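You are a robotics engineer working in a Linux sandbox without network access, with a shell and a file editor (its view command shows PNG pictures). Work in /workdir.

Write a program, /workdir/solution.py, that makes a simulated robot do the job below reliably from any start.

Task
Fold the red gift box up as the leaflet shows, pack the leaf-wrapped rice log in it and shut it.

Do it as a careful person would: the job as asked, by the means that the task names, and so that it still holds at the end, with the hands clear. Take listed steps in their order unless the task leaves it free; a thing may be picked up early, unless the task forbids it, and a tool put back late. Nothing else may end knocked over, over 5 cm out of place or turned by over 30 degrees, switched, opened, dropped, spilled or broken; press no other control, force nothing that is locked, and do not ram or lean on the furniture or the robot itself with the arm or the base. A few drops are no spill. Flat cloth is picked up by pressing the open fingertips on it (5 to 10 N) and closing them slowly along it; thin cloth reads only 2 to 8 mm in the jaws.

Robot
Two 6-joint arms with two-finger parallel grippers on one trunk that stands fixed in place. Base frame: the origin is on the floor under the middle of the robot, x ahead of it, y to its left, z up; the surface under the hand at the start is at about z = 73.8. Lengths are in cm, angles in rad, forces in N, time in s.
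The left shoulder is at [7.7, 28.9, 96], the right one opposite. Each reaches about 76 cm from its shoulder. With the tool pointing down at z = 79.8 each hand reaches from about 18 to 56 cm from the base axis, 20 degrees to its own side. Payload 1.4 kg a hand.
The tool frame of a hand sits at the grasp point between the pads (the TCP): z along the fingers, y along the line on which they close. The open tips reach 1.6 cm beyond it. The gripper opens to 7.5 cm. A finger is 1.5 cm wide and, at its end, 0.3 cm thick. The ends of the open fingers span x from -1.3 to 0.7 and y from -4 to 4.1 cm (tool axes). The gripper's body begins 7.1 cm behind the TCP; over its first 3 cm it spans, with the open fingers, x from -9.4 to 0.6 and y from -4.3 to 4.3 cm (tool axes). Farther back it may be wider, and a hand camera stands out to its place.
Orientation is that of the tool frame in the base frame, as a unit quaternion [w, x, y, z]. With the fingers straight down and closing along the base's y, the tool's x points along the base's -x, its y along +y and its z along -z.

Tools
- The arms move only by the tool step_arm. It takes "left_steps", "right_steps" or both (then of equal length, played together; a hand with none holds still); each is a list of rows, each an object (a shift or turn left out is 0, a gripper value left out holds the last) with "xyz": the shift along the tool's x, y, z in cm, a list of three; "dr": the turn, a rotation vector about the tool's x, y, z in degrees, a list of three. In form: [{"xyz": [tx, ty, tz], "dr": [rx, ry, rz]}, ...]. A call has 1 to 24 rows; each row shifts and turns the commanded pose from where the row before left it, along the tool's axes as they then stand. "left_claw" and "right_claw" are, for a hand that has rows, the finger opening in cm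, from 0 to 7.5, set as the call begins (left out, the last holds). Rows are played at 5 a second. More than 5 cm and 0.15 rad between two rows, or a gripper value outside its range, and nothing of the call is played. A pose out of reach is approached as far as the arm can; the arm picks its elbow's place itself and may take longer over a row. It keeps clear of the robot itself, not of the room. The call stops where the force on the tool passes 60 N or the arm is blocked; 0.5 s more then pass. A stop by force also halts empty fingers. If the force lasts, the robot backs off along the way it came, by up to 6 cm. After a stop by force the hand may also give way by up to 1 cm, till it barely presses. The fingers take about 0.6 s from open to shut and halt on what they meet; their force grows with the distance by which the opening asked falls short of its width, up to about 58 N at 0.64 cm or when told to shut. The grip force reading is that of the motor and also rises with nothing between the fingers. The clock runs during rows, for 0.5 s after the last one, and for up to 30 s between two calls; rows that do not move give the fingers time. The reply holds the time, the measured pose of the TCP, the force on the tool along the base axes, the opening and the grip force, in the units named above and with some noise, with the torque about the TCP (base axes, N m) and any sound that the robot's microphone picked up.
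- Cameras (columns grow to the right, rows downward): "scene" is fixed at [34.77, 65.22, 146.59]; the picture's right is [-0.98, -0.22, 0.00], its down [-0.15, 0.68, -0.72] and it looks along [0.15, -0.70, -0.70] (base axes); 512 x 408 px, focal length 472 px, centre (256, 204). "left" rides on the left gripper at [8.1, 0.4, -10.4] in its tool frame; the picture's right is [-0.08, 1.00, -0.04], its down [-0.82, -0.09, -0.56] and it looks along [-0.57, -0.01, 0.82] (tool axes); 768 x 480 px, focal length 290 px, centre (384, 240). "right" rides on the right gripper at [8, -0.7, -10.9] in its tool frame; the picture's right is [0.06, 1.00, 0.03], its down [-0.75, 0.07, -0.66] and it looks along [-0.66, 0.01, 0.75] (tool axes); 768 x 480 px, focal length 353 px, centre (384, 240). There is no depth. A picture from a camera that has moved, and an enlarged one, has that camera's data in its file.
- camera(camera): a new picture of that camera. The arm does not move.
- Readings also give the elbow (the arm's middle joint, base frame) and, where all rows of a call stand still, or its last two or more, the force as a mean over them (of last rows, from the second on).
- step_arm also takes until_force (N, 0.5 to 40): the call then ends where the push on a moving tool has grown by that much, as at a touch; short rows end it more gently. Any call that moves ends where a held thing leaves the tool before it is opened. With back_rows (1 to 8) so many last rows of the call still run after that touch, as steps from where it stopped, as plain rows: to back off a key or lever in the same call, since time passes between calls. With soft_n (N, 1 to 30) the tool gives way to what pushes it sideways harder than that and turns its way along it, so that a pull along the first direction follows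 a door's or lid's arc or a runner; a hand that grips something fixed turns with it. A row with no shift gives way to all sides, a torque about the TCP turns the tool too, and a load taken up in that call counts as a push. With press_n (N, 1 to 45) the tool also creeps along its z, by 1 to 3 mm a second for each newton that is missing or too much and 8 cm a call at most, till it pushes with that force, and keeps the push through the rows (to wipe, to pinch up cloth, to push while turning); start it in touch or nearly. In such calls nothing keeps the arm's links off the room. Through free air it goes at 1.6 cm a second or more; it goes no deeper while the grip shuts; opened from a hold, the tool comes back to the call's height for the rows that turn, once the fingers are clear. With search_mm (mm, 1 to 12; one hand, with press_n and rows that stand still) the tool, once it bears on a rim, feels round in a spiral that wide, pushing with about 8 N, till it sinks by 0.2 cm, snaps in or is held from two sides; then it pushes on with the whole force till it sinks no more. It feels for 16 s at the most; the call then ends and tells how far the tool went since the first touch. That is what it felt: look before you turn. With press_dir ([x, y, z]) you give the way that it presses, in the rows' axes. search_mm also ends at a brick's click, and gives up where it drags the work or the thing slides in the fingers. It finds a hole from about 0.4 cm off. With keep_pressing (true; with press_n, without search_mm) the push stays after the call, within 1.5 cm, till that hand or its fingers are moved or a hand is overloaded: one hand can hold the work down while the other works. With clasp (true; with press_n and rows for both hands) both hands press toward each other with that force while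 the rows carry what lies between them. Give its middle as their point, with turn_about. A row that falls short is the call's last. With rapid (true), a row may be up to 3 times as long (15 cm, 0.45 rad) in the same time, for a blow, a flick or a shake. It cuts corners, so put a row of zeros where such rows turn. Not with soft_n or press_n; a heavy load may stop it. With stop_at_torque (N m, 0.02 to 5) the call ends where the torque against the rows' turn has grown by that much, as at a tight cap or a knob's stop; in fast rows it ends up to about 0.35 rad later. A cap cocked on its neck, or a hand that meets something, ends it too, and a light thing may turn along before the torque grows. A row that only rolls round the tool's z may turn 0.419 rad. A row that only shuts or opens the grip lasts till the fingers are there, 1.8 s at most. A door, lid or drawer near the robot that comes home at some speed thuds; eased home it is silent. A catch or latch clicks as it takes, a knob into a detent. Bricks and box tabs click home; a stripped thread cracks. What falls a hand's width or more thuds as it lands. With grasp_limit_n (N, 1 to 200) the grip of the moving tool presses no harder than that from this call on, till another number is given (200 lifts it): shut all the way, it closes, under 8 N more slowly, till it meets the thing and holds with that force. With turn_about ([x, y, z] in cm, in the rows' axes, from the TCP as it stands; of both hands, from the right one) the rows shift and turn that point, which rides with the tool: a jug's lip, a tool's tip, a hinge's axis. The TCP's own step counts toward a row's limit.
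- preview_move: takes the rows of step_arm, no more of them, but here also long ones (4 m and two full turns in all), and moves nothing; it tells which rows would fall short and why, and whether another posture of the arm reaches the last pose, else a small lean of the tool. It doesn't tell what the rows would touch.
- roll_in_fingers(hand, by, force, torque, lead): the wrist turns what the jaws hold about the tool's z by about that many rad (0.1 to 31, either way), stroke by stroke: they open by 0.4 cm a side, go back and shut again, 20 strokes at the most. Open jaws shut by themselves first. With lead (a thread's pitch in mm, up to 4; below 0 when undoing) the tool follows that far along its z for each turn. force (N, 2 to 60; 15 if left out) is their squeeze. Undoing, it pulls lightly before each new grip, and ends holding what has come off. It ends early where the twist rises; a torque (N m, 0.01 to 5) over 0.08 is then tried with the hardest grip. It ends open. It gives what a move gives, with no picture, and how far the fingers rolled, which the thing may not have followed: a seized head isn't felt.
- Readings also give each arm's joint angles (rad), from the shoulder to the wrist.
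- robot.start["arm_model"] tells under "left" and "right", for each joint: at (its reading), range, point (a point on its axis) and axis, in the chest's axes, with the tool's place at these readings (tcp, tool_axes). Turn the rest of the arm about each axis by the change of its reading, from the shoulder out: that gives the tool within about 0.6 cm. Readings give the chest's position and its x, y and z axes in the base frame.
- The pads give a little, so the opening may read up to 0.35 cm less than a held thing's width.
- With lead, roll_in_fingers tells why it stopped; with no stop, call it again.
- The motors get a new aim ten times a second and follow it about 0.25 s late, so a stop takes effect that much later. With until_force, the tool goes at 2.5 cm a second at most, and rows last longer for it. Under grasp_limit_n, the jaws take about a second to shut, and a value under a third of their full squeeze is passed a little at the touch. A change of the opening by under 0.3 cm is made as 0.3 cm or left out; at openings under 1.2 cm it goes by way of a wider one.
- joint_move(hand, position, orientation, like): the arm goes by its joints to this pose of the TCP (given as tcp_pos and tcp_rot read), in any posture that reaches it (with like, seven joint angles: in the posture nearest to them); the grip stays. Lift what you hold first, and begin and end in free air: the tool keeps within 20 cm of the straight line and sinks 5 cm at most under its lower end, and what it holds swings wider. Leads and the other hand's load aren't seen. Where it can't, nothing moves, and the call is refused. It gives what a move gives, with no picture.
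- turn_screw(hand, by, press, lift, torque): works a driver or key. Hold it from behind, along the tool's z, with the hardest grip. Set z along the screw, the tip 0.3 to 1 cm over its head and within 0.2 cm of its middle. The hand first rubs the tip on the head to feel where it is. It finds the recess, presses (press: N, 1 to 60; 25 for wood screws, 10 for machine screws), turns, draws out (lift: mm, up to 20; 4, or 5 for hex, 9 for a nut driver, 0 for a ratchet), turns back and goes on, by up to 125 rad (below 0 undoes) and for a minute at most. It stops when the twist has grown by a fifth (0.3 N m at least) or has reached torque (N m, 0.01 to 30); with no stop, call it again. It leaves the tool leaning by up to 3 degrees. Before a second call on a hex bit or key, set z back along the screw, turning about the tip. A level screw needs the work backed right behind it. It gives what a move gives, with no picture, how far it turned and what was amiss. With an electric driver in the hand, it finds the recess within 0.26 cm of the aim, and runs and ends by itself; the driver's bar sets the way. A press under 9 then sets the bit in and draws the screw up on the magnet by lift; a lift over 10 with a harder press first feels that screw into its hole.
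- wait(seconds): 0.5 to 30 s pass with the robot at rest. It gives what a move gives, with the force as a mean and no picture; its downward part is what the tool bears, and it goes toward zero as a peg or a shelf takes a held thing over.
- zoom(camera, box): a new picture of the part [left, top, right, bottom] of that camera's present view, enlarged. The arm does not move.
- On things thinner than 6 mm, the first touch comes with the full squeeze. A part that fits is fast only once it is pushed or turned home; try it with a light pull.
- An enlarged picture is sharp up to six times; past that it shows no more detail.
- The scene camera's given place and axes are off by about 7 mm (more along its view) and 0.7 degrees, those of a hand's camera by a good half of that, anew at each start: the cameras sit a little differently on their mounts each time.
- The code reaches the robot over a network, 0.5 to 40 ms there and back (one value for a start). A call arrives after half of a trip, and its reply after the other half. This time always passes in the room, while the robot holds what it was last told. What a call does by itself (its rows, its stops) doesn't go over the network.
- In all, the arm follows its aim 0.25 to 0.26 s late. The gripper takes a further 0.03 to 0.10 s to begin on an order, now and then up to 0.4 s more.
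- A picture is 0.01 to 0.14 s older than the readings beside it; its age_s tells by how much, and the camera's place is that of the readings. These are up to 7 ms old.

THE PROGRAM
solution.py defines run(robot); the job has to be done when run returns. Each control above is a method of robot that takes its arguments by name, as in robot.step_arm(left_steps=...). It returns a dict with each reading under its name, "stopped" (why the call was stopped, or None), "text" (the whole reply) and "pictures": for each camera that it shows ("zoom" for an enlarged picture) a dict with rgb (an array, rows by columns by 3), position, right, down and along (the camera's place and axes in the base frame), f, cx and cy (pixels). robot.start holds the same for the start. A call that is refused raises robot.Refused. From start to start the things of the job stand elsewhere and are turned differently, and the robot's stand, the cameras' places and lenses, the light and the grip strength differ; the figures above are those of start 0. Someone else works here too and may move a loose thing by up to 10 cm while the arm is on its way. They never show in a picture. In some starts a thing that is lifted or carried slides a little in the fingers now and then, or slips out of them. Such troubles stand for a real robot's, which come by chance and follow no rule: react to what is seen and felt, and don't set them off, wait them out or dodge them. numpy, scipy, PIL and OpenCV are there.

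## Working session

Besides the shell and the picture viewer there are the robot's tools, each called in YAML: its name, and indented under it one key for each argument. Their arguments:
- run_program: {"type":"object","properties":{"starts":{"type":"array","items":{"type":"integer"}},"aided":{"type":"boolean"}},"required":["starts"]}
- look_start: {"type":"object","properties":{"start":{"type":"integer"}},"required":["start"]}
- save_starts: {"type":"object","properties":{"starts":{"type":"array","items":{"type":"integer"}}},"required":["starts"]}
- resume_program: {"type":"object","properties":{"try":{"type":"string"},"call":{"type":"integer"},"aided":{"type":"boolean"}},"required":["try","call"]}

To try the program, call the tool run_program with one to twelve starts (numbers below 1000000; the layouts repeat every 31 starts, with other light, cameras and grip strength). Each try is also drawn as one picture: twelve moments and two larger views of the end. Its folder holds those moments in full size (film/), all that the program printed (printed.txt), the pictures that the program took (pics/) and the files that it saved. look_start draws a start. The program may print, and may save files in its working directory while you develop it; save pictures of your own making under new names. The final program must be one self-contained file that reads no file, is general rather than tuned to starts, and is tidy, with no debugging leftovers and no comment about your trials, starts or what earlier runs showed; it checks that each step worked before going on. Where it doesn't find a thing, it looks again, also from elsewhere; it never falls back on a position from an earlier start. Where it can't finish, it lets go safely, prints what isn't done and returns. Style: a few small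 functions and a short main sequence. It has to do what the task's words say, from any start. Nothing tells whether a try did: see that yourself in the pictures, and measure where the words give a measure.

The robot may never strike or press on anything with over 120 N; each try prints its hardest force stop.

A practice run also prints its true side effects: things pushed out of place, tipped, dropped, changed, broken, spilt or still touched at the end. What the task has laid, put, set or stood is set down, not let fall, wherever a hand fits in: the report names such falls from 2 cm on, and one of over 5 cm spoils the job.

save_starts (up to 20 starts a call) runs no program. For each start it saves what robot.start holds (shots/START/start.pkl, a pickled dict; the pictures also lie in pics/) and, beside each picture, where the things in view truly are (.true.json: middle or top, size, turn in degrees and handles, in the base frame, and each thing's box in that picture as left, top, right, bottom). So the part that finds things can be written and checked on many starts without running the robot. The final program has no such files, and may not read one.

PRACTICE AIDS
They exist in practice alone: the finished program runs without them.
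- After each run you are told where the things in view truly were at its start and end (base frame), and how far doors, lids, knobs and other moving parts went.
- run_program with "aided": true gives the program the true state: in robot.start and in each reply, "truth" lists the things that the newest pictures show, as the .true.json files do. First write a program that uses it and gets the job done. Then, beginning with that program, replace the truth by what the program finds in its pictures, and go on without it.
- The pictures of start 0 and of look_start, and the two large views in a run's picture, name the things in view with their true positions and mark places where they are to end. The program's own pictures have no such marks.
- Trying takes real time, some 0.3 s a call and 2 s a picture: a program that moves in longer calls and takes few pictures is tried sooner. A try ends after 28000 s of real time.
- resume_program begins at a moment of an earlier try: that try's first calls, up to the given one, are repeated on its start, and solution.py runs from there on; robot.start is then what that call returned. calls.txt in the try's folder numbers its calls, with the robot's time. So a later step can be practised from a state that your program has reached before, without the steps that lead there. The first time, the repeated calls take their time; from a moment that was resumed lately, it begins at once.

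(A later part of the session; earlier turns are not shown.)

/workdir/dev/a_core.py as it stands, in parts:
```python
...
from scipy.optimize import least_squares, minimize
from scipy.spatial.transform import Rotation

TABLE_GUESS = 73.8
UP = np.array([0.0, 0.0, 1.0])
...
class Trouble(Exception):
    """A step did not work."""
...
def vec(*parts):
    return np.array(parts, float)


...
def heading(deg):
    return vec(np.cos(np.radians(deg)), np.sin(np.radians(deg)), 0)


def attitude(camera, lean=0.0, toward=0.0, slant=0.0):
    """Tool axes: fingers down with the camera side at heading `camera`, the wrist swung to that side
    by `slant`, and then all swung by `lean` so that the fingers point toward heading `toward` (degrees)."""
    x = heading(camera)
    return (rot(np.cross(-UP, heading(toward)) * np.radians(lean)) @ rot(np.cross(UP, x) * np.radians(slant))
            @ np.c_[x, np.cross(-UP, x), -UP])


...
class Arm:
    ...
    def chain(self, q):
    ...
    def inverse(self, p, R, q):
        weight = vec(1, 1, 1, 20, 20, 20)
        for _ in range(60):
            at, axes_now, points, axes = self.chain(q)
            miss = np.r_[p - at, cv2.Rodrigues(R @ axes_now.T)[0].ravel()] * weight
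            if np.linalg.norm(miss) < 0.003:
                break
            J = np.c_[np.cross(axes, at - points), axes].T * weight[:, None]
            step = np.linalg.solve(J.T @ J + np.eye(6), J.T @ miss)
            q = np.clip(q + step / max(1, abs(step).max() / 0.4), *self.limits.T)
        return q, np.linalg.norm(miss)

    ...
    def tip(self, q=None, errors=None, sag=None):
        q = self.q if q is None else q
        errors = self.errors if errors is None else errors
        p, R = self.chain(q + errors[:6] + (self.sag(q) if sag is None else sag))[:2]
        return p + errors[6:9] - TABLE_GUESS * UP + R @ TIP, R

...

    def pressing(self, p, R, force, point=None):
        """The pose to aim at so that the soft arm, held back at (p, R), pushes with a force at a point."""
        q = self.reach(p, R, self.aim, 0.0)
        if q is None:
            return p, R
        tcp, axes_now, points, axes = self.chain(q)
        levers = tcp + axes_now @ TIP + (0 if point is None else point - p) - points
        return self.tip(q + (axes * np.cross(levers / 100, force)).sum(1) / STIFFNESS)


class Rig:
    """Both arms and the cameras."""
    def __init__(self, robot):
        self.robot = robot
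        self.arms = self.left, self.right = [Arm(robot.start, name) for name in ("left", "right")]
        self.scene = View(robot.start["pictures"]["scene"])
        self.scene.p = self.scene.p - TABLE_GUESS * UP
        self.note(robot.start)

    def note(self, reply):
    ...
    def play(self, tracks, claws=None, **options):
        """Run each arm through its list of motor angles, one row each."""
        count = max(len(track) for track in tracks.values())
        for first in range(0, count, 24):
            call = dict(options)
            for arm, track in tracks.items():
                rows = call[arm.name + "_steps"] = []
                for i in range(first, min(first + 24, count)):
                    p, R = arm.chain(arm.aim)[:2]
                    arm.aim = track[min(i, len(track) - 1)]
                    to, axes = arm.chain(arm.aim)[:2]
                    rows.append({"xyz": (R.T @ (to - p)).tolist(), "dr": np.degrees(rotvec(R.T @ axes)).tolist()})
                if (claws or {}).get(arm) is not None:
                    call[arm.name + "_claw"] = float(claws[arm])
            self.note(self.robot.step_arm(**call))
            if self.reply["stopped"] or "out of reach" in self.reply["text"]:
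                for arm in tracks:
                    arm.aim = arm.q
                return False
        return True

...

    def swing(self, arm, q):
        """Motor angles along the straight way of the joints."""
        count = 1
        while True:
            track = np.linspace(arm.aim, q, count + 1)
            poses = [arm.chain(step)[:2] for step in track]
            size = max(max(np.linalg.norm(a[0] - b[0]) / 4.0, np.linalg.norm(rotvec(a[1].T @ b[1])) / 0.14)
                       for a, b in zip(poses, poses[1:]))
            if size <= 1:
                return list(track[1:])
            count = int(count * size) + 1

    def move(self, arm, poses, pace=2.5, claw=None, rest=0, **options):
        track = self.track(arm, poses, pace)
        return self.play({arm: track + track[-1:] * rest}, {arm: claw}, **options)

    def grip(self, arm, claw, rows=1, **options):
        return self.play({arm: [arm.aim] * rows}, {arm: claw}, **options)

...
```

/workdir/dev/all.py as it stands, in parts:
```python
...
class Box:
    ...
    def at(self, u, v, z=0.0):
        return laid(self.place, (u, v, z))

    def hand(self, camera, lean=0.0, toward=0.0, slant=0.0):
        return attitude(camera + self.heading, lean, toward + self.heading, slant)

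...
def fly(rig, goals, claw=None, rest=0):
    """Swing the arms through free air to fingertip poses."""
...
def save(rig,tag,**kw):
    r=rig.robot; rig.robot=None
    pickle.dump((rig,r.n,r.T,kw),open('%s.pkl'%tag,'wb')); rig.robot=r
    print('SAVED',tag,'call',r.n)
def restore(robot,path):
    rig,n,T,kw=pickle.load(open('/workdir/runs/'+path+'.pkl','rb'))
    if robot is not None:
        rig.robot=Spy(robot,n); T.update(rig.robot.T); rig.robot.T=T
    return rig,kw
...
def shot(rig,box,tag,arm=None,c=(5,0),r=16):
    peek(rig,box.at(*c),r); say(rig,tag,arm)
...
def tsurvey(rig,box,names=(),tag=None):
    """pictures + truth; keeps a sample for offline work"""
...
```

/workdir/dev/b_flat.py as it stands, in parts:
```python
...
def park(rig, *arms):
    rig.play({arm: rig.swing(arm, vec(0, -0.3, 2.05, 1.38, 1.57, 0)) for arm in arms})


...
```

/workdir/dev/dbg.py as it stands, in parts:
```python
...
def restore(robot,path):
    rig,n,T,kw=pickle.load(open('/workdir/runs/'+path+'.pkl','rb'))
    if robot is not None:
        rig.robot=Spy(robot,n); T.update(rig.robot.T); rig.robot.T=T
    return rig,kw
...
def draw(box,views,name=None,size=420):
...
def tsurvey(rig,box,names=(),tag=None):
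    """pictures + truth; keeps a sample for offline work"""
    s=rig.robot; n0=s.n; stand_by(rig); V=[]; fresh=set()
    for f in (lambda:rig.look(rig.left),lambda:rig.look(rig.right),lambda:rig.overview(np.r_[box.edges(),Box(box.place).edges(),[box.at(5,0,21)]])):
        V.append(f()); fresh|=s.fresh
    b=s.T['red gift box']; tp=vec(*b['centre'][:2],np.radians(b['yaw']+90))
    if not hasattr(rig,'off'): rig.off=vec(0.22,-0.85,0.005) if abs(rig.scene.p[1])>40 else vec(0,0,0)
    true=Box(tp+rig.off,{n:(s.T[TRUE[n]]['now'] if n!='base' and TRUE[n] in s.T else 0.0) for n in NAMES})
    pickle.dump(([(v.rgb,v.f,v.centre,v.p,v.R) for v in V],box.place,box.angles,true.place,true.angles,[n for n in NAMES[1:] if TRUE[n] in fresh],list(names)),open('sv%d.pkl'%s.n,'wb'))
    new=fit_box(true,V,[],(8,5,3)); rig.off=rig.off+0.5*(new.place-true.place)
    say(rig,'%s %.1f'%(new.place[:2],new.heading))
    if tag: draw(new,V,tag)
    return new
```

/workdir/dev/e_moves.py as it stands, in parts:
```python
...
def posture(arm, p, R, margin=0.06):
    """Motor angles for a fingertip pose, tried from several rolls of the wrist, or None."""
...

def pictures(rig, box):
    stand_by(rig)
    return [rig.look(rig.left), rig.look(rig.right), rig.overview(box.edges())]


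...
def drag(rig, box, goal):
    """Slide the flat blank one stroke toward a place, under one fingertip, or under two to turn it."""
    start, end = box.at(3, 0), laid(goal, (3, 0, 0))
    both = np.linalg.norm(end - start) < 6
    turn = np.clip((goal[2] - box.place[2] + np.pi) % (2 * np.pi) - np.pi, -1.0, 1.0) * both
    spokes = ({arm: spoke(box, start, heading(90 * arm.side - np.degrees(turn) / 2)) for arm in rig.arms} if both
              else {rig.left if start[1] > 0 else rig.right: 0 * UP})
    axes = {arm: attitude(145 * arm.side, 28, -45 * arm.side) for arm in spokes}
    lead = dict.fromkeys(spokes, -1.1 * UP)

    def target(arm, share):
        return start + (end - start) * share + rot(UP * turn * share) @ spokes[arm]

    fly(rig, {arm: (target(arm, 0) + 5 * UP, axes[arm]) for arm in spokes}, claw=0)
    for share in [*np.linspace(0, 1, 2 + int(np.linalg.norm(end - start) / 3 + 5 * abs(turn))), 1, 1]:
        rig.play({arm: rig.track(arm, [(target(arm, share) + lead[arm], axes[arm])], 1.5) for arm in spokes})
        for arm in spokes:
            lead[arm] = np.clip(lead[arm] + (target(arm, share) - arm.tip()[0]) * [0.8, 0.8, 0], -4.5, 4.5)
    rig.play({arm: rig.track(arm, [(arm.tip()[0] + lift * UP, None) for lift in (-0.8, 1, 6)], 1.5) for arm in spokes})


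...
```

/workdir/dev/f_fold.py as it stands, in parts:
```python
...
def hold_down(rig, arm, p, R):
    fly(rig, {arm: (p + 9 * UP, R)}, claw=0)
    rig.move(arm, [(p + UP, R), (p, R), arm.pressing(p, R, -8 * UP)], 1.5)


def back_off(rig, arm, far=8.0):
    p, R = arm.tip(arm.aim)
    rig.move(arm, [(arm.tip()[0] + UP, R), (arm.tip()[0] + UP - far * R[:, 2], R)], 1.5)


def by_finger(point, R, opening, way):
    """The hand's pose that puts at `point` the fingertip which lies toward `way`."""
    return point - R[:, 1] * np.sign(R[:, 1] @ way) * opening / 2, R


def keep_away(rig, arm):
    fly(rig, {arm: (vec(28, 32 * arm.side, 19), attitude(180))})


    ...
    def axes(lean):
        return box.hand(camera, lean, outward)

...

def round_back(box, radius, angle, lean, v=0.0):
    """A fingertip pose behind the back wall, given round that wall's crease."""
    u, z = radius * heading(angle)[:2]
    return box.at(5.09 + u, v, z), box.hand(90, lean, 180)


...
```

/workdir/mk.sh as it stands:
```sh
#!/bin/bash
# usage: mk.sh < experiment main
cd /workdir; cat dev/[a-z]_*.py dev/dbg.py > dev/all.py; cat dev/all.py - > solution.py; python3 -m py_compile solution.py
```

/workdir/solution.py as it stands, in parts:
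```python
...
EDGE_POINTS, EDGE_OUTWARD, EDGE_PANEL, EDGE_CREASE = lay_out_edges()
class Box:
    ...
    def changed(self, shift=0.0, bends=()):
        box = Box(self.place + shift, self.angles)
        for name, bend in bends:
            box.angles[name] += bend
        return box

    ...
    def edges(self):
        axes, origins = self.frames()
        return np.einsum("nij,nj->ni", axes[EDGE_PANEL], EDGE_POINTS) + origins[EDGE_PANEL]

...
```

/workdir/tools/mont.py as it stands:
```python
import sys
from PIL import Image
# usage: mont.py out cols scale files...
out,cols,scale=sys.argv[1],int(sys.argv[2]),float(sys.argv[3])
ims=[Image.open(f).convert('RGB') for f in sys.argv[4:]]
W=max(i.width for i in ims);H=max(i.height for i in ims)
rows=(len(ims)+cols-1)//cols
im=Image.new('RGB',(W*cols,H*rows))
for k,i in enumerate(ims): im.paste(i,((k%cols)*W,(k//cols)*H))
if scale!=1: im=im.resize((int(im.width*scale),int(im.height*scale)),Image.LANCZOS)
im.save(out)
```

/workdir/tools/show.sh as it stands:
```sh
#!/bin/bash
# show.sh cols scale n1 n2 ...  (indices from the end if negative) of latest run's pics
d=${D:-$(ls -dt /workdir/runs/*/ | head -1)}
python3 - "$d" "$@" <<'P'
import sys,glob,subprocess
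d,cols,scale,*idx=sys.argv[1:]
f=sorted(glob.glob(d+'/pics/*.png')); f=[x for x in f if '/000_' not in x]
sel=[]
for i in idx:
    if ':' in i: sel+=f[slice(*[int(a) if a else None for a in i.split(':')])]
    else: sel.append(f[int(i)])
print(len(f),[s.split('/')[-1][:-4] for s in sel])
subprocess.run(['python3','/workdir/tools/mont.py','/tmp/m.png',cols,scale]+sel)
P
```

resume_program:
  try: "028_start0"
  call: 161
  aided: true

```text
start 0: the program ran to its end; ended at 364 s after 80 calls; force stops 0; side effects: none; picture: runs/031_start0/film.png
truly, at the start (base frame, cm): red gift box middle [42.1, 5.6, 73.9], turned -86.0 degrees; leaf-wrapped rice log middle [56.2, -11.8, 76.0], turned -72.0 degrees; red gift box inside top [42.5, 5.6, 74.0], turned -86.0 degrees; red gift box left front ear middle [33.7, 16.1, 73.9], turned to -0.0 degrees (shut 90.0, open 0.0); red gift box front wall middle [34.2, 5.1, 73.9], turned to -0.0 degrees (shut 90.0, open 0.0); red gift box right inner wall middle [43.2, -12.4, 73.9], turned to -0.0 degrees (shut 90.0, open 0.0); red gift box right wall top middle [43.1, -9.4, 73.9], turned to -0.0 degrees (shut 90.0, open 0.0); red gift box left outer wall middle [41.4, 17.5, 73.9], turned to -0.0 degrees (shut 90.0, open 0.0); red gift box right front ear middle [35.1, -5.9, 73.9], turned to -0.0 degrees (shut 90.0, open 0.0); red gift box left wall top middle [41.2, 20.6, 73.9], turned to -0.0 degrees (shut 90.0, open 0.0); red gift box right outer wall middle [42.9, -6.3, 73.9], turned to -0.0 degrees (shut 90.0, open 0.0); red gift box left inner wall middle [41.0, 23.6, 73.9], turned to -0.0 degrees (shut 90.0, open 0.0); red gift box left back ear middle [49.2, 17.1, 73.9], turned to -0.0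 degrees (shut 90.0, open 0.0); red gift box back wall middle [50.1, 6.1, 73.9], turned to -0.0 degrees (shut 90.0, open 0.0); red gift box right back ear middle [50.6, -5.0, 73.9], turned to -0.0 degrees (shut 90.0, open 0.0); filter chamber middle [44.2, -40.7, 76.5], turned -90.0 degrees
truly, at the end (base frame, cm): red gift box middle [43.6, 4.8, 73.9], turned 20.0 degrees; leaf-wrapped rice log middle [61.8, -18.7, 76.0], turned -51.0 degrees; red gift box inside top [43.5, 5.2, 74.0], turned 20.0 degrees; red gift box tuck flap middle [39.0, 17.7, 86.0], turned to -11.6 degrees (shut 90.0, open 0.0); red gift box left lid wing middle [29.9, 12.4, 78.9], turned to 0.1 degrees (shut 90.0, open 0.0); red gift box lid middle [39.7, 15.9, 78.8], turned to 78.4 degrees (shut 90.0, open 0.0); red gift box left back ear middle [30.6, 8.4, 73.9], turned to 0.1 degrees (shut 90.0, open 0.0); red gift box left front ear middle [35.3, -4.7, 76.4], turned to -1.2 degrees (shut 90.0, open 0.0); red gift box back wall middle [41.0, 12.3, 73.9], turned to 0.4 degrees (shut 90.0, open 0.0); red gift box left inner wall middle [26.7, -1.2, 74.3], turned to 10.2 degrees (shut 90.0, open 0.0); red gift box right lid wing middle [49.5, 19.4, 78.9], turned to 0.4 degrees (shut 90.0, open 0.0); red gift box left wall top middle [29.5, -0.2, 73.9], turned to -0.6 degrees (shut 90.0, open 0.0); red gift box left outer wall middle [32.4, 0.8, 73.9], turned to 0.0 degrees (shut 90.0, open 0.0); red gift box front wall middle [45.7, -0.9, 76.5], turned to 69.2 degrees (shut 90.0, open 0.0); red gift box right back ear middle [51.4, 15.8, 73.9], turned to 0.1 degrees (shut 90.0, open 0.0); filter chamber middle [44.2, -40.7, 76.5], turned -90.0 degrees
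truly, parts that move: red gift box left front ear turns from 90 (shut) to 0 (open) degrees: -0 at the start, -12 to -0 on the way, -1.2 at the end; red gift box front wall turns from 90 (shut) to 0 (open) degrees: -0 at the start, -0 to 146.8 on the way, 69.2 at the end; red gift box right inner wall turns from 90 (shut) to 0 (open) degrees: -0 at the start, -0.1 to 0.1 on the way, -0.1 at the end; red gift box right wall top turns from 90 (shut) to 0 (open) degrees: -0 at the start, -0 to 0.4 on the way, 0.1 at the end; red gift box left outer wall turns from 90 (shut) to 0 (open) degrees: -0 at the start, -0 to 0.3 on the way, 0 at the end; red gift box right front ear turns from 90 (shut) to 0 (open) degrees: -0 at the start, -12 to -0 on the way, -1.2 at the end; red gift box left wall top turns from 90 (shut) to 0 (open) degrees: -0 at the start, -0.7 to -0 on the way, -0.6 at the end; red gift box right outer wall turns from 90 (shut) to 0 (open) degrees: -0 at the start, -0 to 0.1 on the way, 0 at the end
#170 [44.73  7.81] 95.3 box [44.5, 8.6, 73.9] 95 t0 F=19 tuck=23 iL=11
   pry front 19 143 |5.31 -0.05 t-1.4 F6 g3 |5.12 -0.10 t13.4 F12 g22 |5.05 -0.24 t57.1 F10 g3 |5.05 -0.05 t35.0 F5 g3 
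#184 [44.67  8.51] 95.1 box [44.5, 9.4, 73.9] 95 t0 F=43 tuck=23 iL=11
   pry front 43 143 |3.46 -0.08 t-2.1 F5 g2 |0.30 0.32 t10.8 F10 g9 |1.71 -0.78 t56.2 F19 g9 |0.16 0.03 t33.6 F2 g12 
#198 [44.85  8.35] 98.5 box [44.6, 9.3, 73.9] 98 t0 F=73 tuck=23 tL=-1 iL=10 wR=0
   pry front 73 143 |2.66 -1.66 t-2.6 F6 g7 |2.59 -1.90 t13.4 F10 g3 |1.03 -1.65 t56.4 F10 g4 |0.20 -0.76 t37.4 F8 g7 
#212 [44.2  10.19] 95.5 box [44.0, 11.2, 73.9] 95 t0 F=86 tuck=23 eFL=-1 eFR=-1? tL=-1 iL=10 wR=0
SAVED f call 212
#217 (22.6, 0.3) tip [41.57 37.8   0.26] aim [41.56 37.75  0.12] F [-8. -7.  4.] box [44.0, 11.2, 73.9] 95 t0 F=81 tuck=23 eFL=-1 eFR=-1 tL=-1 iL=10? wR=0
#219 (19.3, 0.6) tip [41.79 34.5  -0.07] aim [41.88 34.46  0.2 ] F [ 5.  6. -2.] box [44.0, 11.2, 73.9] 95 t0 F=81 tuck=23 eFL=-1 eFR=-1 tL=-1 iL=10? wR=0
#221 (18.6, 10) tip [41.85 33.91  2.78] aim [41.97 33.48  3.23] F [ 4.  3. -3.] box [44.0, 11.2, 73.9] 95 t0 F=81 B=4 lid=4 tuck=25 eFL=-1 eFR=-1 tL=-1 iL=10? wR=0
#223 (17.8, 25) tip [42.12 32.06  6.81] aim [42.18 31.31  7.52] F [ 3.  2. -2.] box [44.0, 11.2, 73.9] 95 t0 F=81 B=11 lid=10 tuck=31 eFL=-1 eFR=-1 tL=-1 iL=10? wR=0
#225 (16.5, 45) tip [42.62 27.54 11.31] aim [42.6  26.87 11.67] F [ 6.  6. -3.] box [44.0, 11.2, 73.9] 95 t0 F=81 B=15 lid=35 tuck=35 eFL=-1 eFR=-1 tL=-1 iL=10? wR=0
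#227 (14, 60) tip [43.18 22.85 11.8 ] aim [43.05 22.22 12.13] F [ 5.  3. -1.] box [44.0, 11.2, 73.9] 95 t0 F=81 B=13 lid=65 tuck=28 eFL=-1 eFR=-1 tL=-1 iL=10? wR=0
#229 (9, 66) tip [43.84 18.92  8.89] aim [43.36 18.9   8.22] F [-2. -1.  3.] box [44.0, 11.2, 73.9] 95 t0 F=81 B=6 lid=99 tuck=25 eFL=-1 eFR=-1 tL=-1 iL=10? wR=0
#231 (4.5, 72) tip [44.02 16.95  5.46] aim [43.58 16.64  4.28] F [-1.  3.  6.] box [44.0, 11.2, 73.9] 95 t0 F=81 lid=126 tuck=-11 eFL=-1 eFR=-1 tL=-1 iL=10? wR=0
#233 (4.5, 90) tip [44.1  16.16  5.02] aim [43.71 15.25  4.5 ] F [2. 6. 3.] box [44.0, 11.2, 73.9] 95 t0 F=81 lid=134 tuck=-33 eFL=-1 eFR=-1 tL=-1 iL=10? wR=0
#235 (4.5, 110) tip [44.24 15.07  4.28] aim [43.86 13.72  4.23] F [0. 7. 4.] box [44.1, 10.9, 73.9] 95 t0 F=81 B=1 lid=142 tuck=-43 eFL=-1 eFR=-1 tL=-1 iL=10? wR=0
#241 [43.9   4.02] 110.1 box [43.6, 4.8, 73.9] 110 t0 F=69 lid=78 tuck=-12 eFL=-1 eFR=-1? tL=-1 iL=10
SAVED b call 241
```

```bash
cd /workdir
python3 - <<'E'
s=open('/workdir/dev/f_fold.py').read()
i=s.index('def round_back')
s=s[:i]+'''def round_back(box, radius, angle, lean, beyond=0.0):
    """A fingertip pose behind the back wall, given round that wall's crease."""
    (u, z, _), R = radius * heading(angle), box.hand(90, lean, 180)
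    return box.at(5.09 + u, 1.5, z) - beyond * R[:, 2], R


def lift_off(rig, arm, far=8.0):
    p, R = arm.tip()
    rig.move(arm, [(p, R), (p + far * UP, R)], 1.5)


def pull_back_up(rig, box):
    """Pinch the tuck flap and draw it up in an arc, taut, so that the back wall's crease bends."""
    arm, edge = rig.left, 15.67 + 5.22 * np.cos(np.radians(box.angles["tuck"]))
    hold_down(rig, rig.right, box.at(-0.5, 1.5), box.hand(90, 8, 0, 30))
    before, under = (by_finger(*round_back(box, radius, 0.6, 57), 2.6, -UP) for radius in (edge + 2, edge - 1.7))
    fly(rig, {arm: (before[0] + 7 * UP, before[1])}, 2.6)
    rig.move(arm, [before, under], 1.2, rest=1); shot(rig,box,'under',arm,(8,0))
    rig.move(arm, [round_back(box, 15.67, 0, 57, 3.5)], claw=0, grasp_limit_n=20); shot(rig,box,'pinch %.2f'%arm.opening,arm,(8,0))
    rig.move(arm, [round_back(box, 15.67 + angle / 100, angle, 57 - 0.6 * angle, 3.5) for angle in range(5, 96, 10)], 1.5, rest=20); shot(rig,box,'up',arm,(8,0))
    rig.move(arm, [round_back(box, 15.67, angle, 57 - 0.6 * angle, 3.5) for angle in range(85, 54, -10)], 1.5)
    rig.grip(arm, 3, grasp_limit_n=200)
    rig.move(arm, [round_back(box, 15.67, 55, 24, 9)]); shot(rig,box,'off',arm,(8,0))
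    lift_off(rig, rig.right)


def push_back_over(rig, box, bend, hold):
    """Press the back wall in past upright. The lid meets the holding hand and is bent back, out of the way."""
    arm = rig.left
    hold_down(rig, rig.right, box.at(-2.8, 1.5), box.hand(90, 3, 0, 30))
    fly(rig, {arm: round_back(box, 22, 35, 45)}, 0)
    rig.move(arm, [round_back(box, 16, 5, 57), round_back(box, 4.5, 15, 57)])
    for a in (60,100,125,bend):
        rig.move(arm, [round_back(box, 4.5, angle, 65 if angle<90 else 57) for angle in (a-15,a)], 1.0); shot(rig,box,str(a),arm,(3,0))
    rig.grip(arm, None, 5 * hold + 1)
    rig.move(arm, [round_back(box, 4.5, angle, 57) for angle in (125,100,70,45)]+[round_back(box, 16, 15, 57),round_back(box, 22, 35, 45)], 1.5)
    lift_off(rig, rig.right)
'''
open('/workdir/dev/f_fold.py','w').write(s)
E
cat > /tmp/main.py <<'E'
@guarded
def run(robot):
    rig,kw=restore(robot,'031_start0/f'); box=kw['box']; L,Rt=rig.arms
    pull_back_up(rig,box)
    fly(rig,{L:(vec(30,32,22),attitude(170))})
    box=tsurvey(rig,box,['back','lid','tuck'],'a')
    save(rig,'a',box=box,centre=kw['centre'])
    fly(rig,{L:(vec(30,36,17),attitude(170))})
    push_back_over(rig,box,150,4)
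    fly(rig,{L:(vec(30,36,17),attitude(170))})
    box=tsurvey(rig,box,['back','lid','tuck'],'b')
    save(rig,'b',box=box,centre=kw['centre'])
E
./mk.sh < /tmp/main.py
```

```text
(no output)
```

resume_program:
  try: "031_start0"
  call: 212
  aided: true

```text
start 0: the program ran to its end; ended at 337 s after 1 calls; force stops 0; side effects: none; picture: runs/032_start0/film.png
truly, at the start (base frame, cm): red gift box middle [42.1, 5.6, 73.9], turned -86.0 degrees; leaf-wrapped rice log middle [56.2, -11.8, 76.0], turned -72.0 degrees; red gift box inside top [42.5, 5.6, 74.0], turned -86.0 degrees; red gift box left front ear middle [33.7, 16.1, 73.9], turned to -0.0 degrees (shut 90.0, open 0.0); red gift box front wall middle [34.2, 5.1, 73.9], turned to -0.0 degrees (shut 90.0, open 0.0); red gift box right inner wall middle [43.2, -12.4, 73.9], turned to -0.0 degrees (shut 90.0, open 0.0); red gift box right wall top middle [43.1, -9.4, 73.9], turned to -0.0 degrees (shut 90.0, open 0.0); red gift box left outer wall middle [41.4, 17.5, 73.9], turned to -0.0 degrees (shut 90.0, open 0.0); red gift box right front ear middle [35.1, -5.9, 73.9], turned to -0.0 degrees (shut 90.0, open 0.0); red gift box left wall top middle [41.2, 20.6, 73.9], turned to -0.0 degrees (shut 90.0, open 0.0); red gift box right outer wall middle [42.9, -6.3, 73.9], turned to -0.0 degrees (shut 90.0, open 0.0); red gift box left inner wall middle [41.0, 23.6, 73.9], turned to -0.0 degrees (shut 90.0, open 0.0); red gift box left back ear middle [49.2, 17.1, 73.9], turned to -0.0 degrees (shut 90.0, open 0.0); red gift box back wall middle [50.1, 6.1, 73.9], turned to -0.0 degrees (shut 90.0, open 0.0); red gift box right back ear middle [50.6, -5.0, 73.9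], turned to -0.0 degrees (shut 90.0, open 0.0); filter chamber middle [44.2, -40.7, 76.5], turned -90.0 degrees
truly, at the end (base frame, cm): red gift box middle [44.0, 11.2, 73.9], turned 5.0 degrees; leaf-wrapped rice log middle [61.8, -18.7, 76.0], turned -51.0 degrees; red gift box inside top [44.0, 11.6, 74.0], turned 5.0 degrees; red gift box front wall middle [44.5, 5.9, 76.7], turned to 86.5 degrees (shut 90.0, open 0.0); red gift box left front ear middle [33.5, 4.9, 76.5], turned to -1.2 degrees (shut 90.0, open 0.0); red gift box left outer wall middle [32.1, 10.1, 73.9], turned to 0.1 degrees (shut 90.0, open 0.0); red gift box left wall top middle [29.0, 9.9, 73.9], turned to -0.6 degrees (shut 90.0, open 0.0); red gift box right front ear middle [55.5, 6.9, 76.5], turned to -1.2 degrees (shut 90.0, open 0.0); red gift box left back ear middle [32.3, 18.0, 73.9], turned to 0.1 degrees (shut 90.0, open 0.0); red gift box left inner wall middle [26.1, 9.6, 74.3], turned to 10.2 degrees (shut 90.0, open 0.0); red gift box left lid wing middle [32.3, 26.1, 73.9], turned to 0.2 degrees (shut 90.0, open 0.0); red gift box back wall middle [43.3, 19.1, 73.9], turned to 0.0 degrees (shut 90.0, open 0.0); red gift box right outer wall middle [55.9, 12.2, 73.9], turned to 0.0 degrees (shut 90.0, open 0.0); red gift box right wall top middle [59.0, 12.5, 73.9], turned to 0.1 degrees (shut 90.0, open 0.0); red gift box lid middle [42.6, 26.9, 73.9], turned to -0.1 degrees (shut 90.0, open 0.0); red gift box right back ear middle [54.3, 19.9, 73.9], turned to 0.1 degrees (shut 90.0, open 0.0)
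truly, parts that move: red gift box left front ear turns from 90 (shut) to 0 (open) degrees: -0 at the start, -12 to -0 on the way, -1.2 at the end; red gift box front wall turns from 90 (shut) to 0 (open) degrees: -0 at the start, -0 to 146.8 on the way, 86.5 at the end; red gift box right inner wall turns from 90 (shut) to 0 (open) degrees: -0 at the start, -0.1 to 0.1 on the way, -0.1 at the end; red gift box right wall top turns from 90 (shut) to 0 (open) degrees: -0 at the start, -0 to 0.4 on the way, 0.1 at the end; red gift box left outer wall turns from 90 (shut) to 0 (open) degrees: -0 at the start, -0 to 0.3 on the way, 0.1 at the end; red gift box right front ear turns from 90 (shut) to 0 (open) degrees: -0 at the start, -12 to -0 on the way, -1.2 at the end; red gift box left wall top turns from 90 (shut) to 0 (open) degrees: -0 at the start, -0.7 to -0 on the way, -0.6 at the end; red gift box right outer wall turns from 90 (shut) to 0 (open) degrees: -0 at the start, -0 to 0.1 on the way, 0 at the end
   !! call 213 None ['right hand out of reach, approached as far as the arm can: row 8 (row 8: the arm would meet the other arm; short by 3.2 cm and 0.087 rad)']
TROUBLE an arm was stopped on its way [('run', 1029), ('pull_back_up', 928), ('hold_down', 858), ('fly', 720)]
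```

```bash
cd /workdir && python3 - <<'E'
import re
s=open('/workdir/dev/a_core.py').read()
s=s.replace('''    def pressing(self''','''    def bulk(self, q):
        """Balls (centre and radius) that enclose the hand and the forearm."""
        p, R, points, _ = self.chain(q + self.errors[:6])
        half = self.opening / 2
        hand = np.array([(x, side * (half + y), z, r) for side in (1, -1) for x, y, z, r in (
            (0, 0, 0.8, 0.9), (-1, 0, -1.4, 1.7), (-2.3, 0.3, -4.2, 2.6))]
            + [(-4.4, 0, -9, 5.6), (-4.4, 0, -15, 5), (8.5, 0, -11, 3.3), (3, 0, -13, 2.5)])
        balls = np.r_[np.c_[p + hand[:, :3] @ R.T, hand[:, 3]], np.c_[np.r_[np.linspace(*points[2:4], 5), points[4:5]], [5] * 6]]
        return balls + np.r_[self.errors[6:9] - TABLE_GUESS * UP, 0]

    def pressing(self''')
s=s.replace('''        self.note(robot.start)
''','''        self.things = {}
        self.note(robot.start)
''')
open('/workdir/dev/a_core.py','w').write(s)
s=open('/workdir/dev/e_moves.py').read()
i,j=s.index('def fly'),s.index('def pictures')
s=s[:i]+'''def clearance(rig, arm, postures):
    """For each posture, the least gap to the other arm, the things, the table and the robot's stand."""
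    other = rig.arms[arm is rig.left]
    fixed = np.concatenate([other.bulk(other.q)] + list(rig.things.values()))
    gaps = []
    for balls in map(arm.bulk, postures):
        x, y, z, r = balls.T
        room = np.min([z, np.maximum(x - 17, z - 12), np.maximum(y + 29, z - 7)], axis=0)
        gaps.append((np.minimum(room, (cdist(balls[:, :3], fixed[:, :3]) - fixed[:, 3]).min(1)) - r).min())
    return np.array(gaps)


def home(arm):
    return vec(26, 27 * arm.side, 21), attitude(128 * arm.side, 26, -52 * arm.side)


def travel(rig, arm, goal, claw=None, rest=0):
    """Swing an arm to a posture by the shortest of a few ways that keeps clear of everything."""
    stops = [np.clip(q - [turn, lift, 0, -lift, 0, 0], *(arm.limits + [0.05, -0.05]).T)
             for q in (arm.aim, goal) for turn, lift in ((0, 0.25), (0, 0.55), (-0.35 * arm.side, 0.2))]
    stops.insert(3, posture(arm, *home(arm)))
    ways = [np.array([arm.aim, *via, goal]) for count in range(4) for via in itertools.combinations(stops, count)]
    enough, best = min(1.5, *clearance(rig, arm, ways[0])) - 0.3, (-np.inf, None)
    for way in sorted(ways, key=lambda way: np.linalg.norm(np.diff(way, axis=0), axis=1).sum()):
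        gap = clearance(rig, arm, np.linspace(way[:-1], way[1:], 12).reshape(-1, 6)).min()
        best = max(best, (gap, way), key=lambda found: found[0])
        if gap > enough:
            break
    track = [q for start, end in zip(best[1], best[1][1:]) for q in arm.swing(start, end)]
    if not rig.play({arm: track + [goal] * rest}, {arm: claw}):
        raise Trouble(f"the {arm.name} arm was stopped on its way")


def fly(rig, arm, pose, claw=None, rest=0):
    goal = posture(arm, *pose, 0.0)
    if goal is None:
        raise Trouble(f"the {arm.name} hand cannot reach {np.round(pose[0], 1)}")
    travel(rig, arm, goal, claw, rest)


def stand_by(rig, *arms):
    """Hands up and aside, their cameras on the work."""
    for arm in arms or rig.arms:
        if np.linalg.norm(arm.tip()[0] - home(arm)[0]) > 2:
            fly(rig, arm, home(arm), rest=2)


'''+s[j:]
s=s.replace("    fly(rig, {arm: (target(arm, 0) + 5 * UP, axes[arm]) for arm in spokes}, claw=0)\n","    for arm in spokes:\n        fly(rig, arm, (target(arm, 0) + 5 * UP, axes[arm]), claw=0)\n")
s=re.sub(r"fly\(rig, \{([\w.]+): (.*?)\}",r"fly(rig, \1, \2",s)
open('/workdir/dev/e_moves.py','w').write(s)
s=open('/workdir/dev/f_fold.py').read()
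s=re.sub(r"fly\(rig, \{([\w.]+): (.*?)\}",r"fly(rig, \1, \2",s)
i,j=s.index('def keep_away'),s.index('def pry')
s=s[:i]+s[j:]
open('/workdir/dev/f_fold.py','w').write(s)
s=open('/workdir/dev/a_core.py').read()
i,j=s.index('    def swing'),s.index('    def move')
sw=s[i:j].replace('def swing(self, arm, q)','def swing(self, start, end)').replace('arm.aim, q,','start, end,').replace('arm.chain','self.chain')
s=s[:i]+s[j:]
s=s.replace('    def bulk(self',sw+'    def bulk(self')
s=s.replace('from scipy.spatial.transform','from scipy.spatial.distance import cdist\nfrom scipy.spatial.transform')
open('/workdir/dev/a_core.py','w').write(s)
s=open('/workdir/dev/b_flat.py').read()
s=s.replace('rig.swing(arm, ','arm.swing(arm.aim, ')
open('/workdir/dev/b_flat.py','w').write(s)
s=open('/workdir/dev/dbg.py').read()
s=s.replace("    if robot is not None:\n","    rig.things={'box':np.c_[kw['box'].edges(),np.zeros(len(EDGE_POINTS))]}\n    if robot is not None:\n")
s=s.replace("    if tag: draw(new,V,tag)\n","    if tag: draw(new,V,tag)\n    rig.things['box']=np.c_[new.edges(),np.zeros(len(EDGE_POINTS))]\n")
open('/workdir/dev/dbg.py','w').write(s)
E
cat > /tmp/main.py <<'E'
def expect(rig,box,**a):
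    b=box.changed(); b.angles.update(a); rig.things['box']=np.c_[b.edges(),np.ones(len(EDGE_POINTS))]
@guarded
def run(robot):
    rig,kw=restore(robot,'031_start0/f'); box=kw['box']; L,Rt=rig.arms
    stand_by(rig)
    pull_back_up(rig,box); expect(rig,box,back=50,lid=10)
    box=tsurvey(rig,box,['back','lid','tuck'],'a')
    save(rig,'a',box=box,centre=kw['centre'])
    push_back_over(rig,box,150,4); expect(rig,box,back=85,lid=-30)
    box=tsurvey(rig,box,['back','lid','tuck'],'b')
    save(rig,'b',box=box,centre=kw['centre'])
E
./mk.sh < /tmp/main.py; cat > tools/fake.py <<'E'
"""dry run of solution.py's motions with an ideal robot (no physics): python3 tools/fake.py"""
import sys,time,numpy as np
sys.path.insert(0,'/workdir')
import solution as S
def play(self,tracks,claws=None,**o):
    for arm,t in tracks.items():
        arm.aim=arm.q=t[-1]
        if (claws or {}).get(arm) is not None: arm.opening=claws[arm]
    return True
S.Rig.play=play
S.shot=lambda rig,box,tag,arm=None,*a,**k: print('shot',tag,'armgap %.1f'%gap(rig))
def gap(rig):
    a,b=[x.bulk(x.q) for x in rig.arms]; return (S.cdist(a[:,:3],b[:,:3])-a[:,3:]-b[:,3]).min()
def tsurvey(rig,box,*a,**k): S.stand_by(rig); return box
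S.tsurvey=tsurvey; S.save=lambda *a,**k:None; S.say=lambda *a,**k:None
class R:
    start={'time':float(sys.argv[1]) if len(sys.argv)>1 else 0}; Refused=Exception
t=time.time(); S.run(R); print('cpu',time.time()-t)
E
python3 tools/fake.py
```

```text
shot under armgap 21.0
shot pinch 0.00 armgap 22.3
shot up armgap 1.9
shot off armgap 13.4
shot 60 armgap 7.3
shot 100 armgap 4.2
shot 125 armgap 2.9
shot 150 armgap 2.6
cpu 0.15851187705993652
```

resume_program:
  try: "031_start0"
  call: 212
  aided: true

```text
start 0: the program ran to its end; ended at 414 s after 43 calls; force stops 0; side effects: none; picture: runs/033_start0/film.png
truly, at the start (base frame, cm): red gift box middle [42.1, 5.6, 73.9], turned -86.0 degrees; leaf-wrapped rice log middle [56.2, -11.8, 76.0], turned -72.0 degrees; red gift box inside top [42.5, 5.6, 74.0], turned -86.0 degrees; red gift box left front ear middle [33.7, 16.1, 73.9], turned to -0.0 degrees (shut 90.0, open 0.0); red gift box front wall middle [34.2, 5.1, 73.9], turned to -0.0 degrees (shut 90.0, open 0.0); red gift box right inner wall middle [43.2, -12.4, 73.9], turned to -0.0 degrees (shut 90.0, open 0.0); red gift box right wall top middle [43.1, -9.4, 73.9], turned to -0.0 degrees (shut 90.0, open 0.0); red gift box left outer wall middle [41.4, 17.5, 73.9], turned to -0.0 degrees (shut 90.0, open 0.0); red gift box right front ear middle [35.1, -5.9, 73.9], turned to -0.0 degrees (shut 90.0, open 0.0); red gift box left wall top middle [41.2, 20.6, 73.9], turned to -0.0 degrees (shut 90.0, open 0.0); red gift box right outer wall middle [42.9, -6.3, 73.9], turned to -0.0 degrees (shut 90.0, open 0.0); red gift box left inner wall middle [41.0, 23.6, 73.9], turned to -0.0 degrees (shut 90.0, open 0.0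); red gift box left back ear middle [49.2, 17.1, 73.9], turned to -0.0 degrees (shut 90.0, open 0.0); red gift box back wall middle [50.1, 6.1, 73.9], turned to -0.0 degrees (shut 90.0, open 0.0); red gift box right back ear middle [50.6, -5.0, 73.9], turned to -0.0 degrees (shut 90.0, open 0.0); filter chamber middle [44.2, -40.7, 76.5], turned -90.0 degrees
truly, at the end (base frame, cm): red gift box middle [44.2, 9.4, 73.9], turned 2.0 degrees; leaf-wrapped rice log middle [61.8, -18.7, 76.0], turned -51.0 degrees; red gift box inside top [44.2, 9.8, 74.0], turned 2.0 degrees; red gift box left lid wing middle [33.4, 21.6, 81.7], turned to 0.2 degrees (shut 90.0, open 0.0); red gift box tuck flap middle [43.6, 27.0, 87.1], turned to 9.6 degrees (shut 90.0, open 0.0); red gift box lid middle [43.8, 21.9, 81.6], turned to -5.2 degrees (shut 90.0, open 0.0); red gift box left back ear middle [32.9, 15.9, 75.9], turned to 0.1 degrees (shut 90.0, open 0.0); red gift box left inner wall middle [26.2, 8.8, 74.3], turned to 10.2 degrees (shut 90.0, open 0.0); red gift box back wall middle [44.0, 16.4, 76.0], turned to 48.8 degrees (shut 90.0, open 0.0); red gift box left wall top middle [29.2, 8.9, 73.9], turned to -0.6 degrees (shut 90.0, open 0.0); red gift box left outer wall middle [32.3, 9.0, 73.9], turned to 0.1 degrees (shut 90.0, open 0.0); filter chamber middle [44.2, -40.7, 76.5], turned -90.0 degrees; glass with sweet milk middle [31.6, -50.5, 78.0], turned -86.0 degrees; red gift box right lid wing middle [54.1, 22.3, 81.7], turned to 0.5 degrees (shut 90.0, open 0.0); red gift box left front ear middle [33.3, 3.6, 76.5], turned to -1.2 degrees (shut 90.0, open 0.0); red gift box front wall middle [44.4, 4.0, 76.7], turned to 84.8 degrees (shut 90.0, open 0.0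)
truly, parts that move: red gift box left front ear turns from 90 (shut) to 0 (open) degrees: -0 at the start, -1.2 to -0 on the way, -1.2 at the end; red gift box front wall turns from 90 (shut) to 0 (open) degrees: -0 at the start, -0 to 86.5 on the way, 84.8 at the end; red gift box right inner wall turns from 90 (shut) to 0 (open) degrees: -0 at the start, -0 to -0 on the way, -0 at the end; red gift box right wall top turns from 90 (shut) to 0 (open) degrees: -0 at the start, -0 to 0.1 on the way, 0.1 at the end; red gift box left outer wall turns from 90 (shut) to 0 (open) degrees: -0 at the start, -0 to 0.4 on the way, 0.1 at the end; red gift box right front ear turns from 90 (shut) to 0 (open) degrees: -0 at the start, -1.2 to -0 on the way, -1.2 at the end; red gift box left wall top turns from 90 (shut) to 0 (open) degrees: -0 at the start, -0.6 to -0 on the way, -0.6 at the end; red gift box right outer wall turns from 90 (shut) to 0 (open) degrees: -0 at the start, -0 to 0.2 on the way, 0 at the end
#219 under tip [40.59 33.53  1.09] aim [40.5  33.1   1.29] F [2. 3. 0.] box [44.0, 11.2, 73.9] 95 t0 F=86 tuck=23 eFL=-1 eFR=-1 tL=-1 iL=10 wR=0
#221 pinch 0.13 tip [40.51 33.61  1.62] aim [40.45 33.63  1.91] F [ 0. -0. -1.] box [44.0, 11.3, 73.9] 95 t0 F=86 lid=1 tuck=31 eFL=-1 eFR=-1 tL=-1 iL=10 wR=0
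   !! call 223 None ['the right forearm leant on something, up to 4 N']
#225 up tip [42.62 15.55 19.21] aim [42.35 13.67 20.06] F [-5.  5. -5.] box [44.2, 11.6, 74.0] 94 t2 F=86 B=85 lid=5 tuck=3 eFL=-1 eFR=-1 tL=-1 iL=10? wR=0
#229 off tip [41.16 27.99 20.8 ] aim [41.02 27.7  21.06] F [-9. -3. -3.] box [44.0, 11.4, 73.9] 96 t0 F=86 B=41 lid=1 tuck=11 eFL=-1 eFR=-1 tL=-1 iL=10 wR=0?
#235 [44.2  10.26] 96.0 box [44.0, 11.4, 73.9] 96 t0 F=86 B=41 lid=1 tuck=11 eFL=-1 eFR=-1? tL=-1 iL=10 wR=0
SAVED a call 235
#241 60 tip [41.92 17.88  3.29] aim [41.94 17.4   3.9 ] F [ 4.  4. -5.] box [44.0, 11.4, 73.9] 96 t0 F=85 B=56 lid=1 tuck=11 eFL=-1 eFR=-1 tL=-1 iL=10? wR=0
#243 100 tip [42.4  15.18  3.91] aim [42.25 14.38  4.43] F [ 1.  4. -1.] box [44.0, 11.4, 73.9] 96 t0 F=85 B=94 lid=-5 tuck=11 eFL=-1 eFR=-1 tL=-1 iL=10? wR=0
#245 125 tip [43.15 13.89  3.46] aim [42.44 12.6   3.68] F [2. 6. 0.] box [44.1, 10.6, 73.9] 95 t0 F=85 B=102 lid=-15 tuck=1 eFL=-1 eFR=-1 tL=-1 iL=10? wR=0
#247 150 tip [43.67 13.05  2.16] aim [42.58 11.29  2.25] F [-3.  7.  5.] box [44.2, 9.4, 73.9] 92 t0 F=85 B=100 lid=-16 tuck=0 eFL=-1 eFR=-1 tL=-1 iL=10? wR=0
#255 [44.44  8.14] 92.4 box [44.2, 9.4, 73.9] 92 t0 F=85 B=49 lid=-5 tuck=10 eFL=-1 eFR=-1? tL=-1 iL=10 wR=0
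SAVED b call 255
```

```bash
cd /workdir && tools/show.sh 3 0.6 2 4 5 8 9 10
```

```text
15 ['264_zoom', '272_zoom', '277_left', '285_zoom', '288_zoom', '290_zoom']
```

View /tmp/m.png

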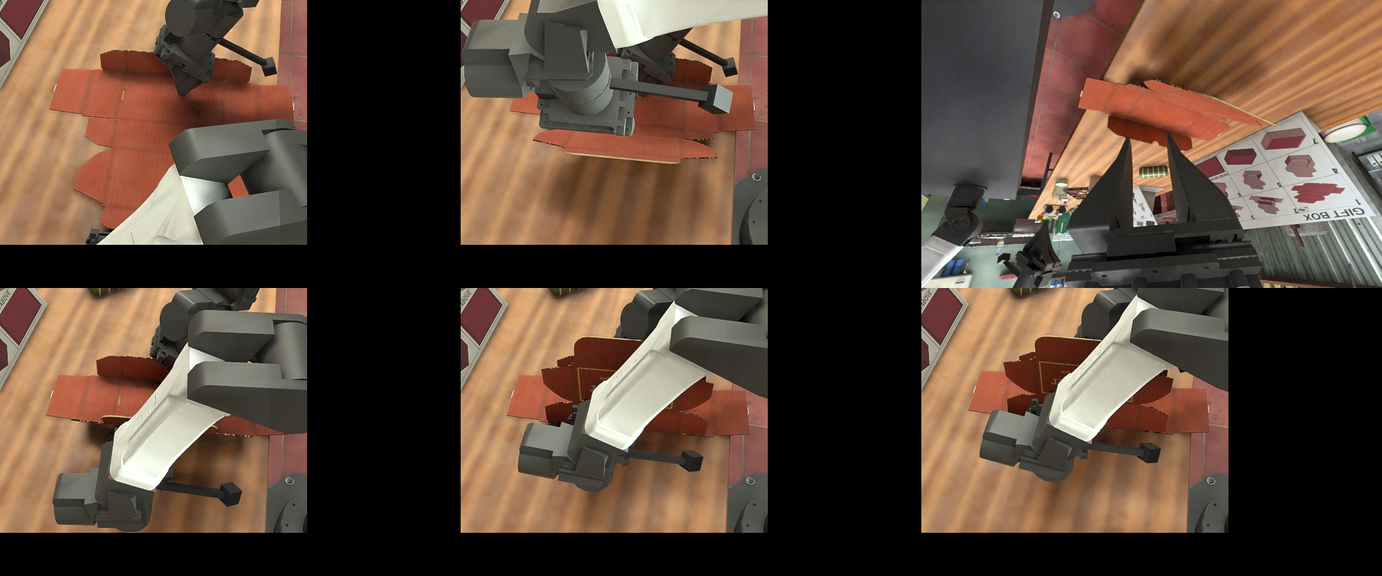

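```bash
cd /workdir
python3 - <<'E'
s=open('/workdir/dev/f_fold.py').read()
s=s.replace("box.at(-0.5, 1.5), box.hand(90, 8, 0, 30)","box.at(2.5, 2.5), box.hand(90, 27, 0, 20)")
i=s.index('def push_back_over')
s=s[:i]+'''def push_back_over(rig, box, bend, hold):
    """Press the back wall in past upright, with the other hand as a fence before the front wall."""
    arm, fence, along = rig.left, rig.right, heading(box.heading)
    p, R = box.at(-5.4, 1.5, 0.7), box.hand(90, 57, 0)
    fly(rig, fence, (p - 4 * along + 4 * UP, R), 0)
    rig.move(fence, [(p - 2 * along, R), (p + 0.5 * along, R)], 1.0)
    fly(rig, arm, round_back(box, 22, 25, 50), 0)
    rig.move(arm, [round_back(box, 16, 5, 57), round_back(box, 4.8, 15, 57), round_back(box, 4.8, 60, 65)])
    lead = 0 * UP
    for angle in [*range(75, int(bend), 15), bend, bend]:
        to, axes = round_back(box, 4.8, angle - 3.5, 57)
        shift = along * ((fence.tip()[0] - p) @ along)
        rig.move(arm, [(to + shift + lead, axes)], 1.0)
        shift = along * ((fence.tip()[0] - p) @ along)
        lead = np.clip(lead + 0.7 * (to + shift - arm.tip()[0]), -2.5, 2.5)
        if angle>100: shot(rig,box,'%d %s %s'%(angle,shift,to+shift),arm,(3,0))
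    rig.grip(arm, None, 5 * hold + 1)
    rig.move(arm, [round_back(box, 4.8, angle, 57) for angle in (125, 100, 70, 45)] + [round_back(box, 14, 25, 57)], 1.5)
    back_off(rig, fence, 5)
'''
open('/workdir/dev/f_fold.py','w').write(s)
E
cat >> dev/dbg.py <<'E'
def expect(rig,box,**a):
    b=box.changed(); b.angles.update({k.replace('_',' '):v for k,v in a.items()}); rig.things['box']=np.c_[b.edges(),np.ones(len(EDGE_POINTS))]
E
cat > /tmp/main.py <<'E'
@guarded
def run(robot):
    rig,kw=restore(robot,'033_start0/a'); box=kw['box']; L,Rt=rig.arms
    push_back_over(rig,box,150,4); expect(rig,box,back=85,lid=0)
    box=tsurvey(rig,box,['back','lid','tuck'],'b')
    save(rig,'b',box=box,centre=kw['centre'])
E
./mk.sh < /tmp/main.py; python3 tools/fake.py
```

```text
shot 105 [-0.05  0.49  0.  ] [42.23 14.7   4.7 ] armgap 9.3
shot 120 [-0.05  0.49  0.  ] [42.35 13.53  4.3 ] armgap 8.1
shot 135 [-0.05  0.49  0.  ] [42.46 12.49  3.59] armgap 6.9
shot 150 [-0.05  0.49  0.  ] [42.55 11.67  2.65] armgap 5.8
shot 150 [-0.05  0.49  0.  ] [42.55 11.67  2.65] armgap 5.8
cpu 0.05822277069091797
```

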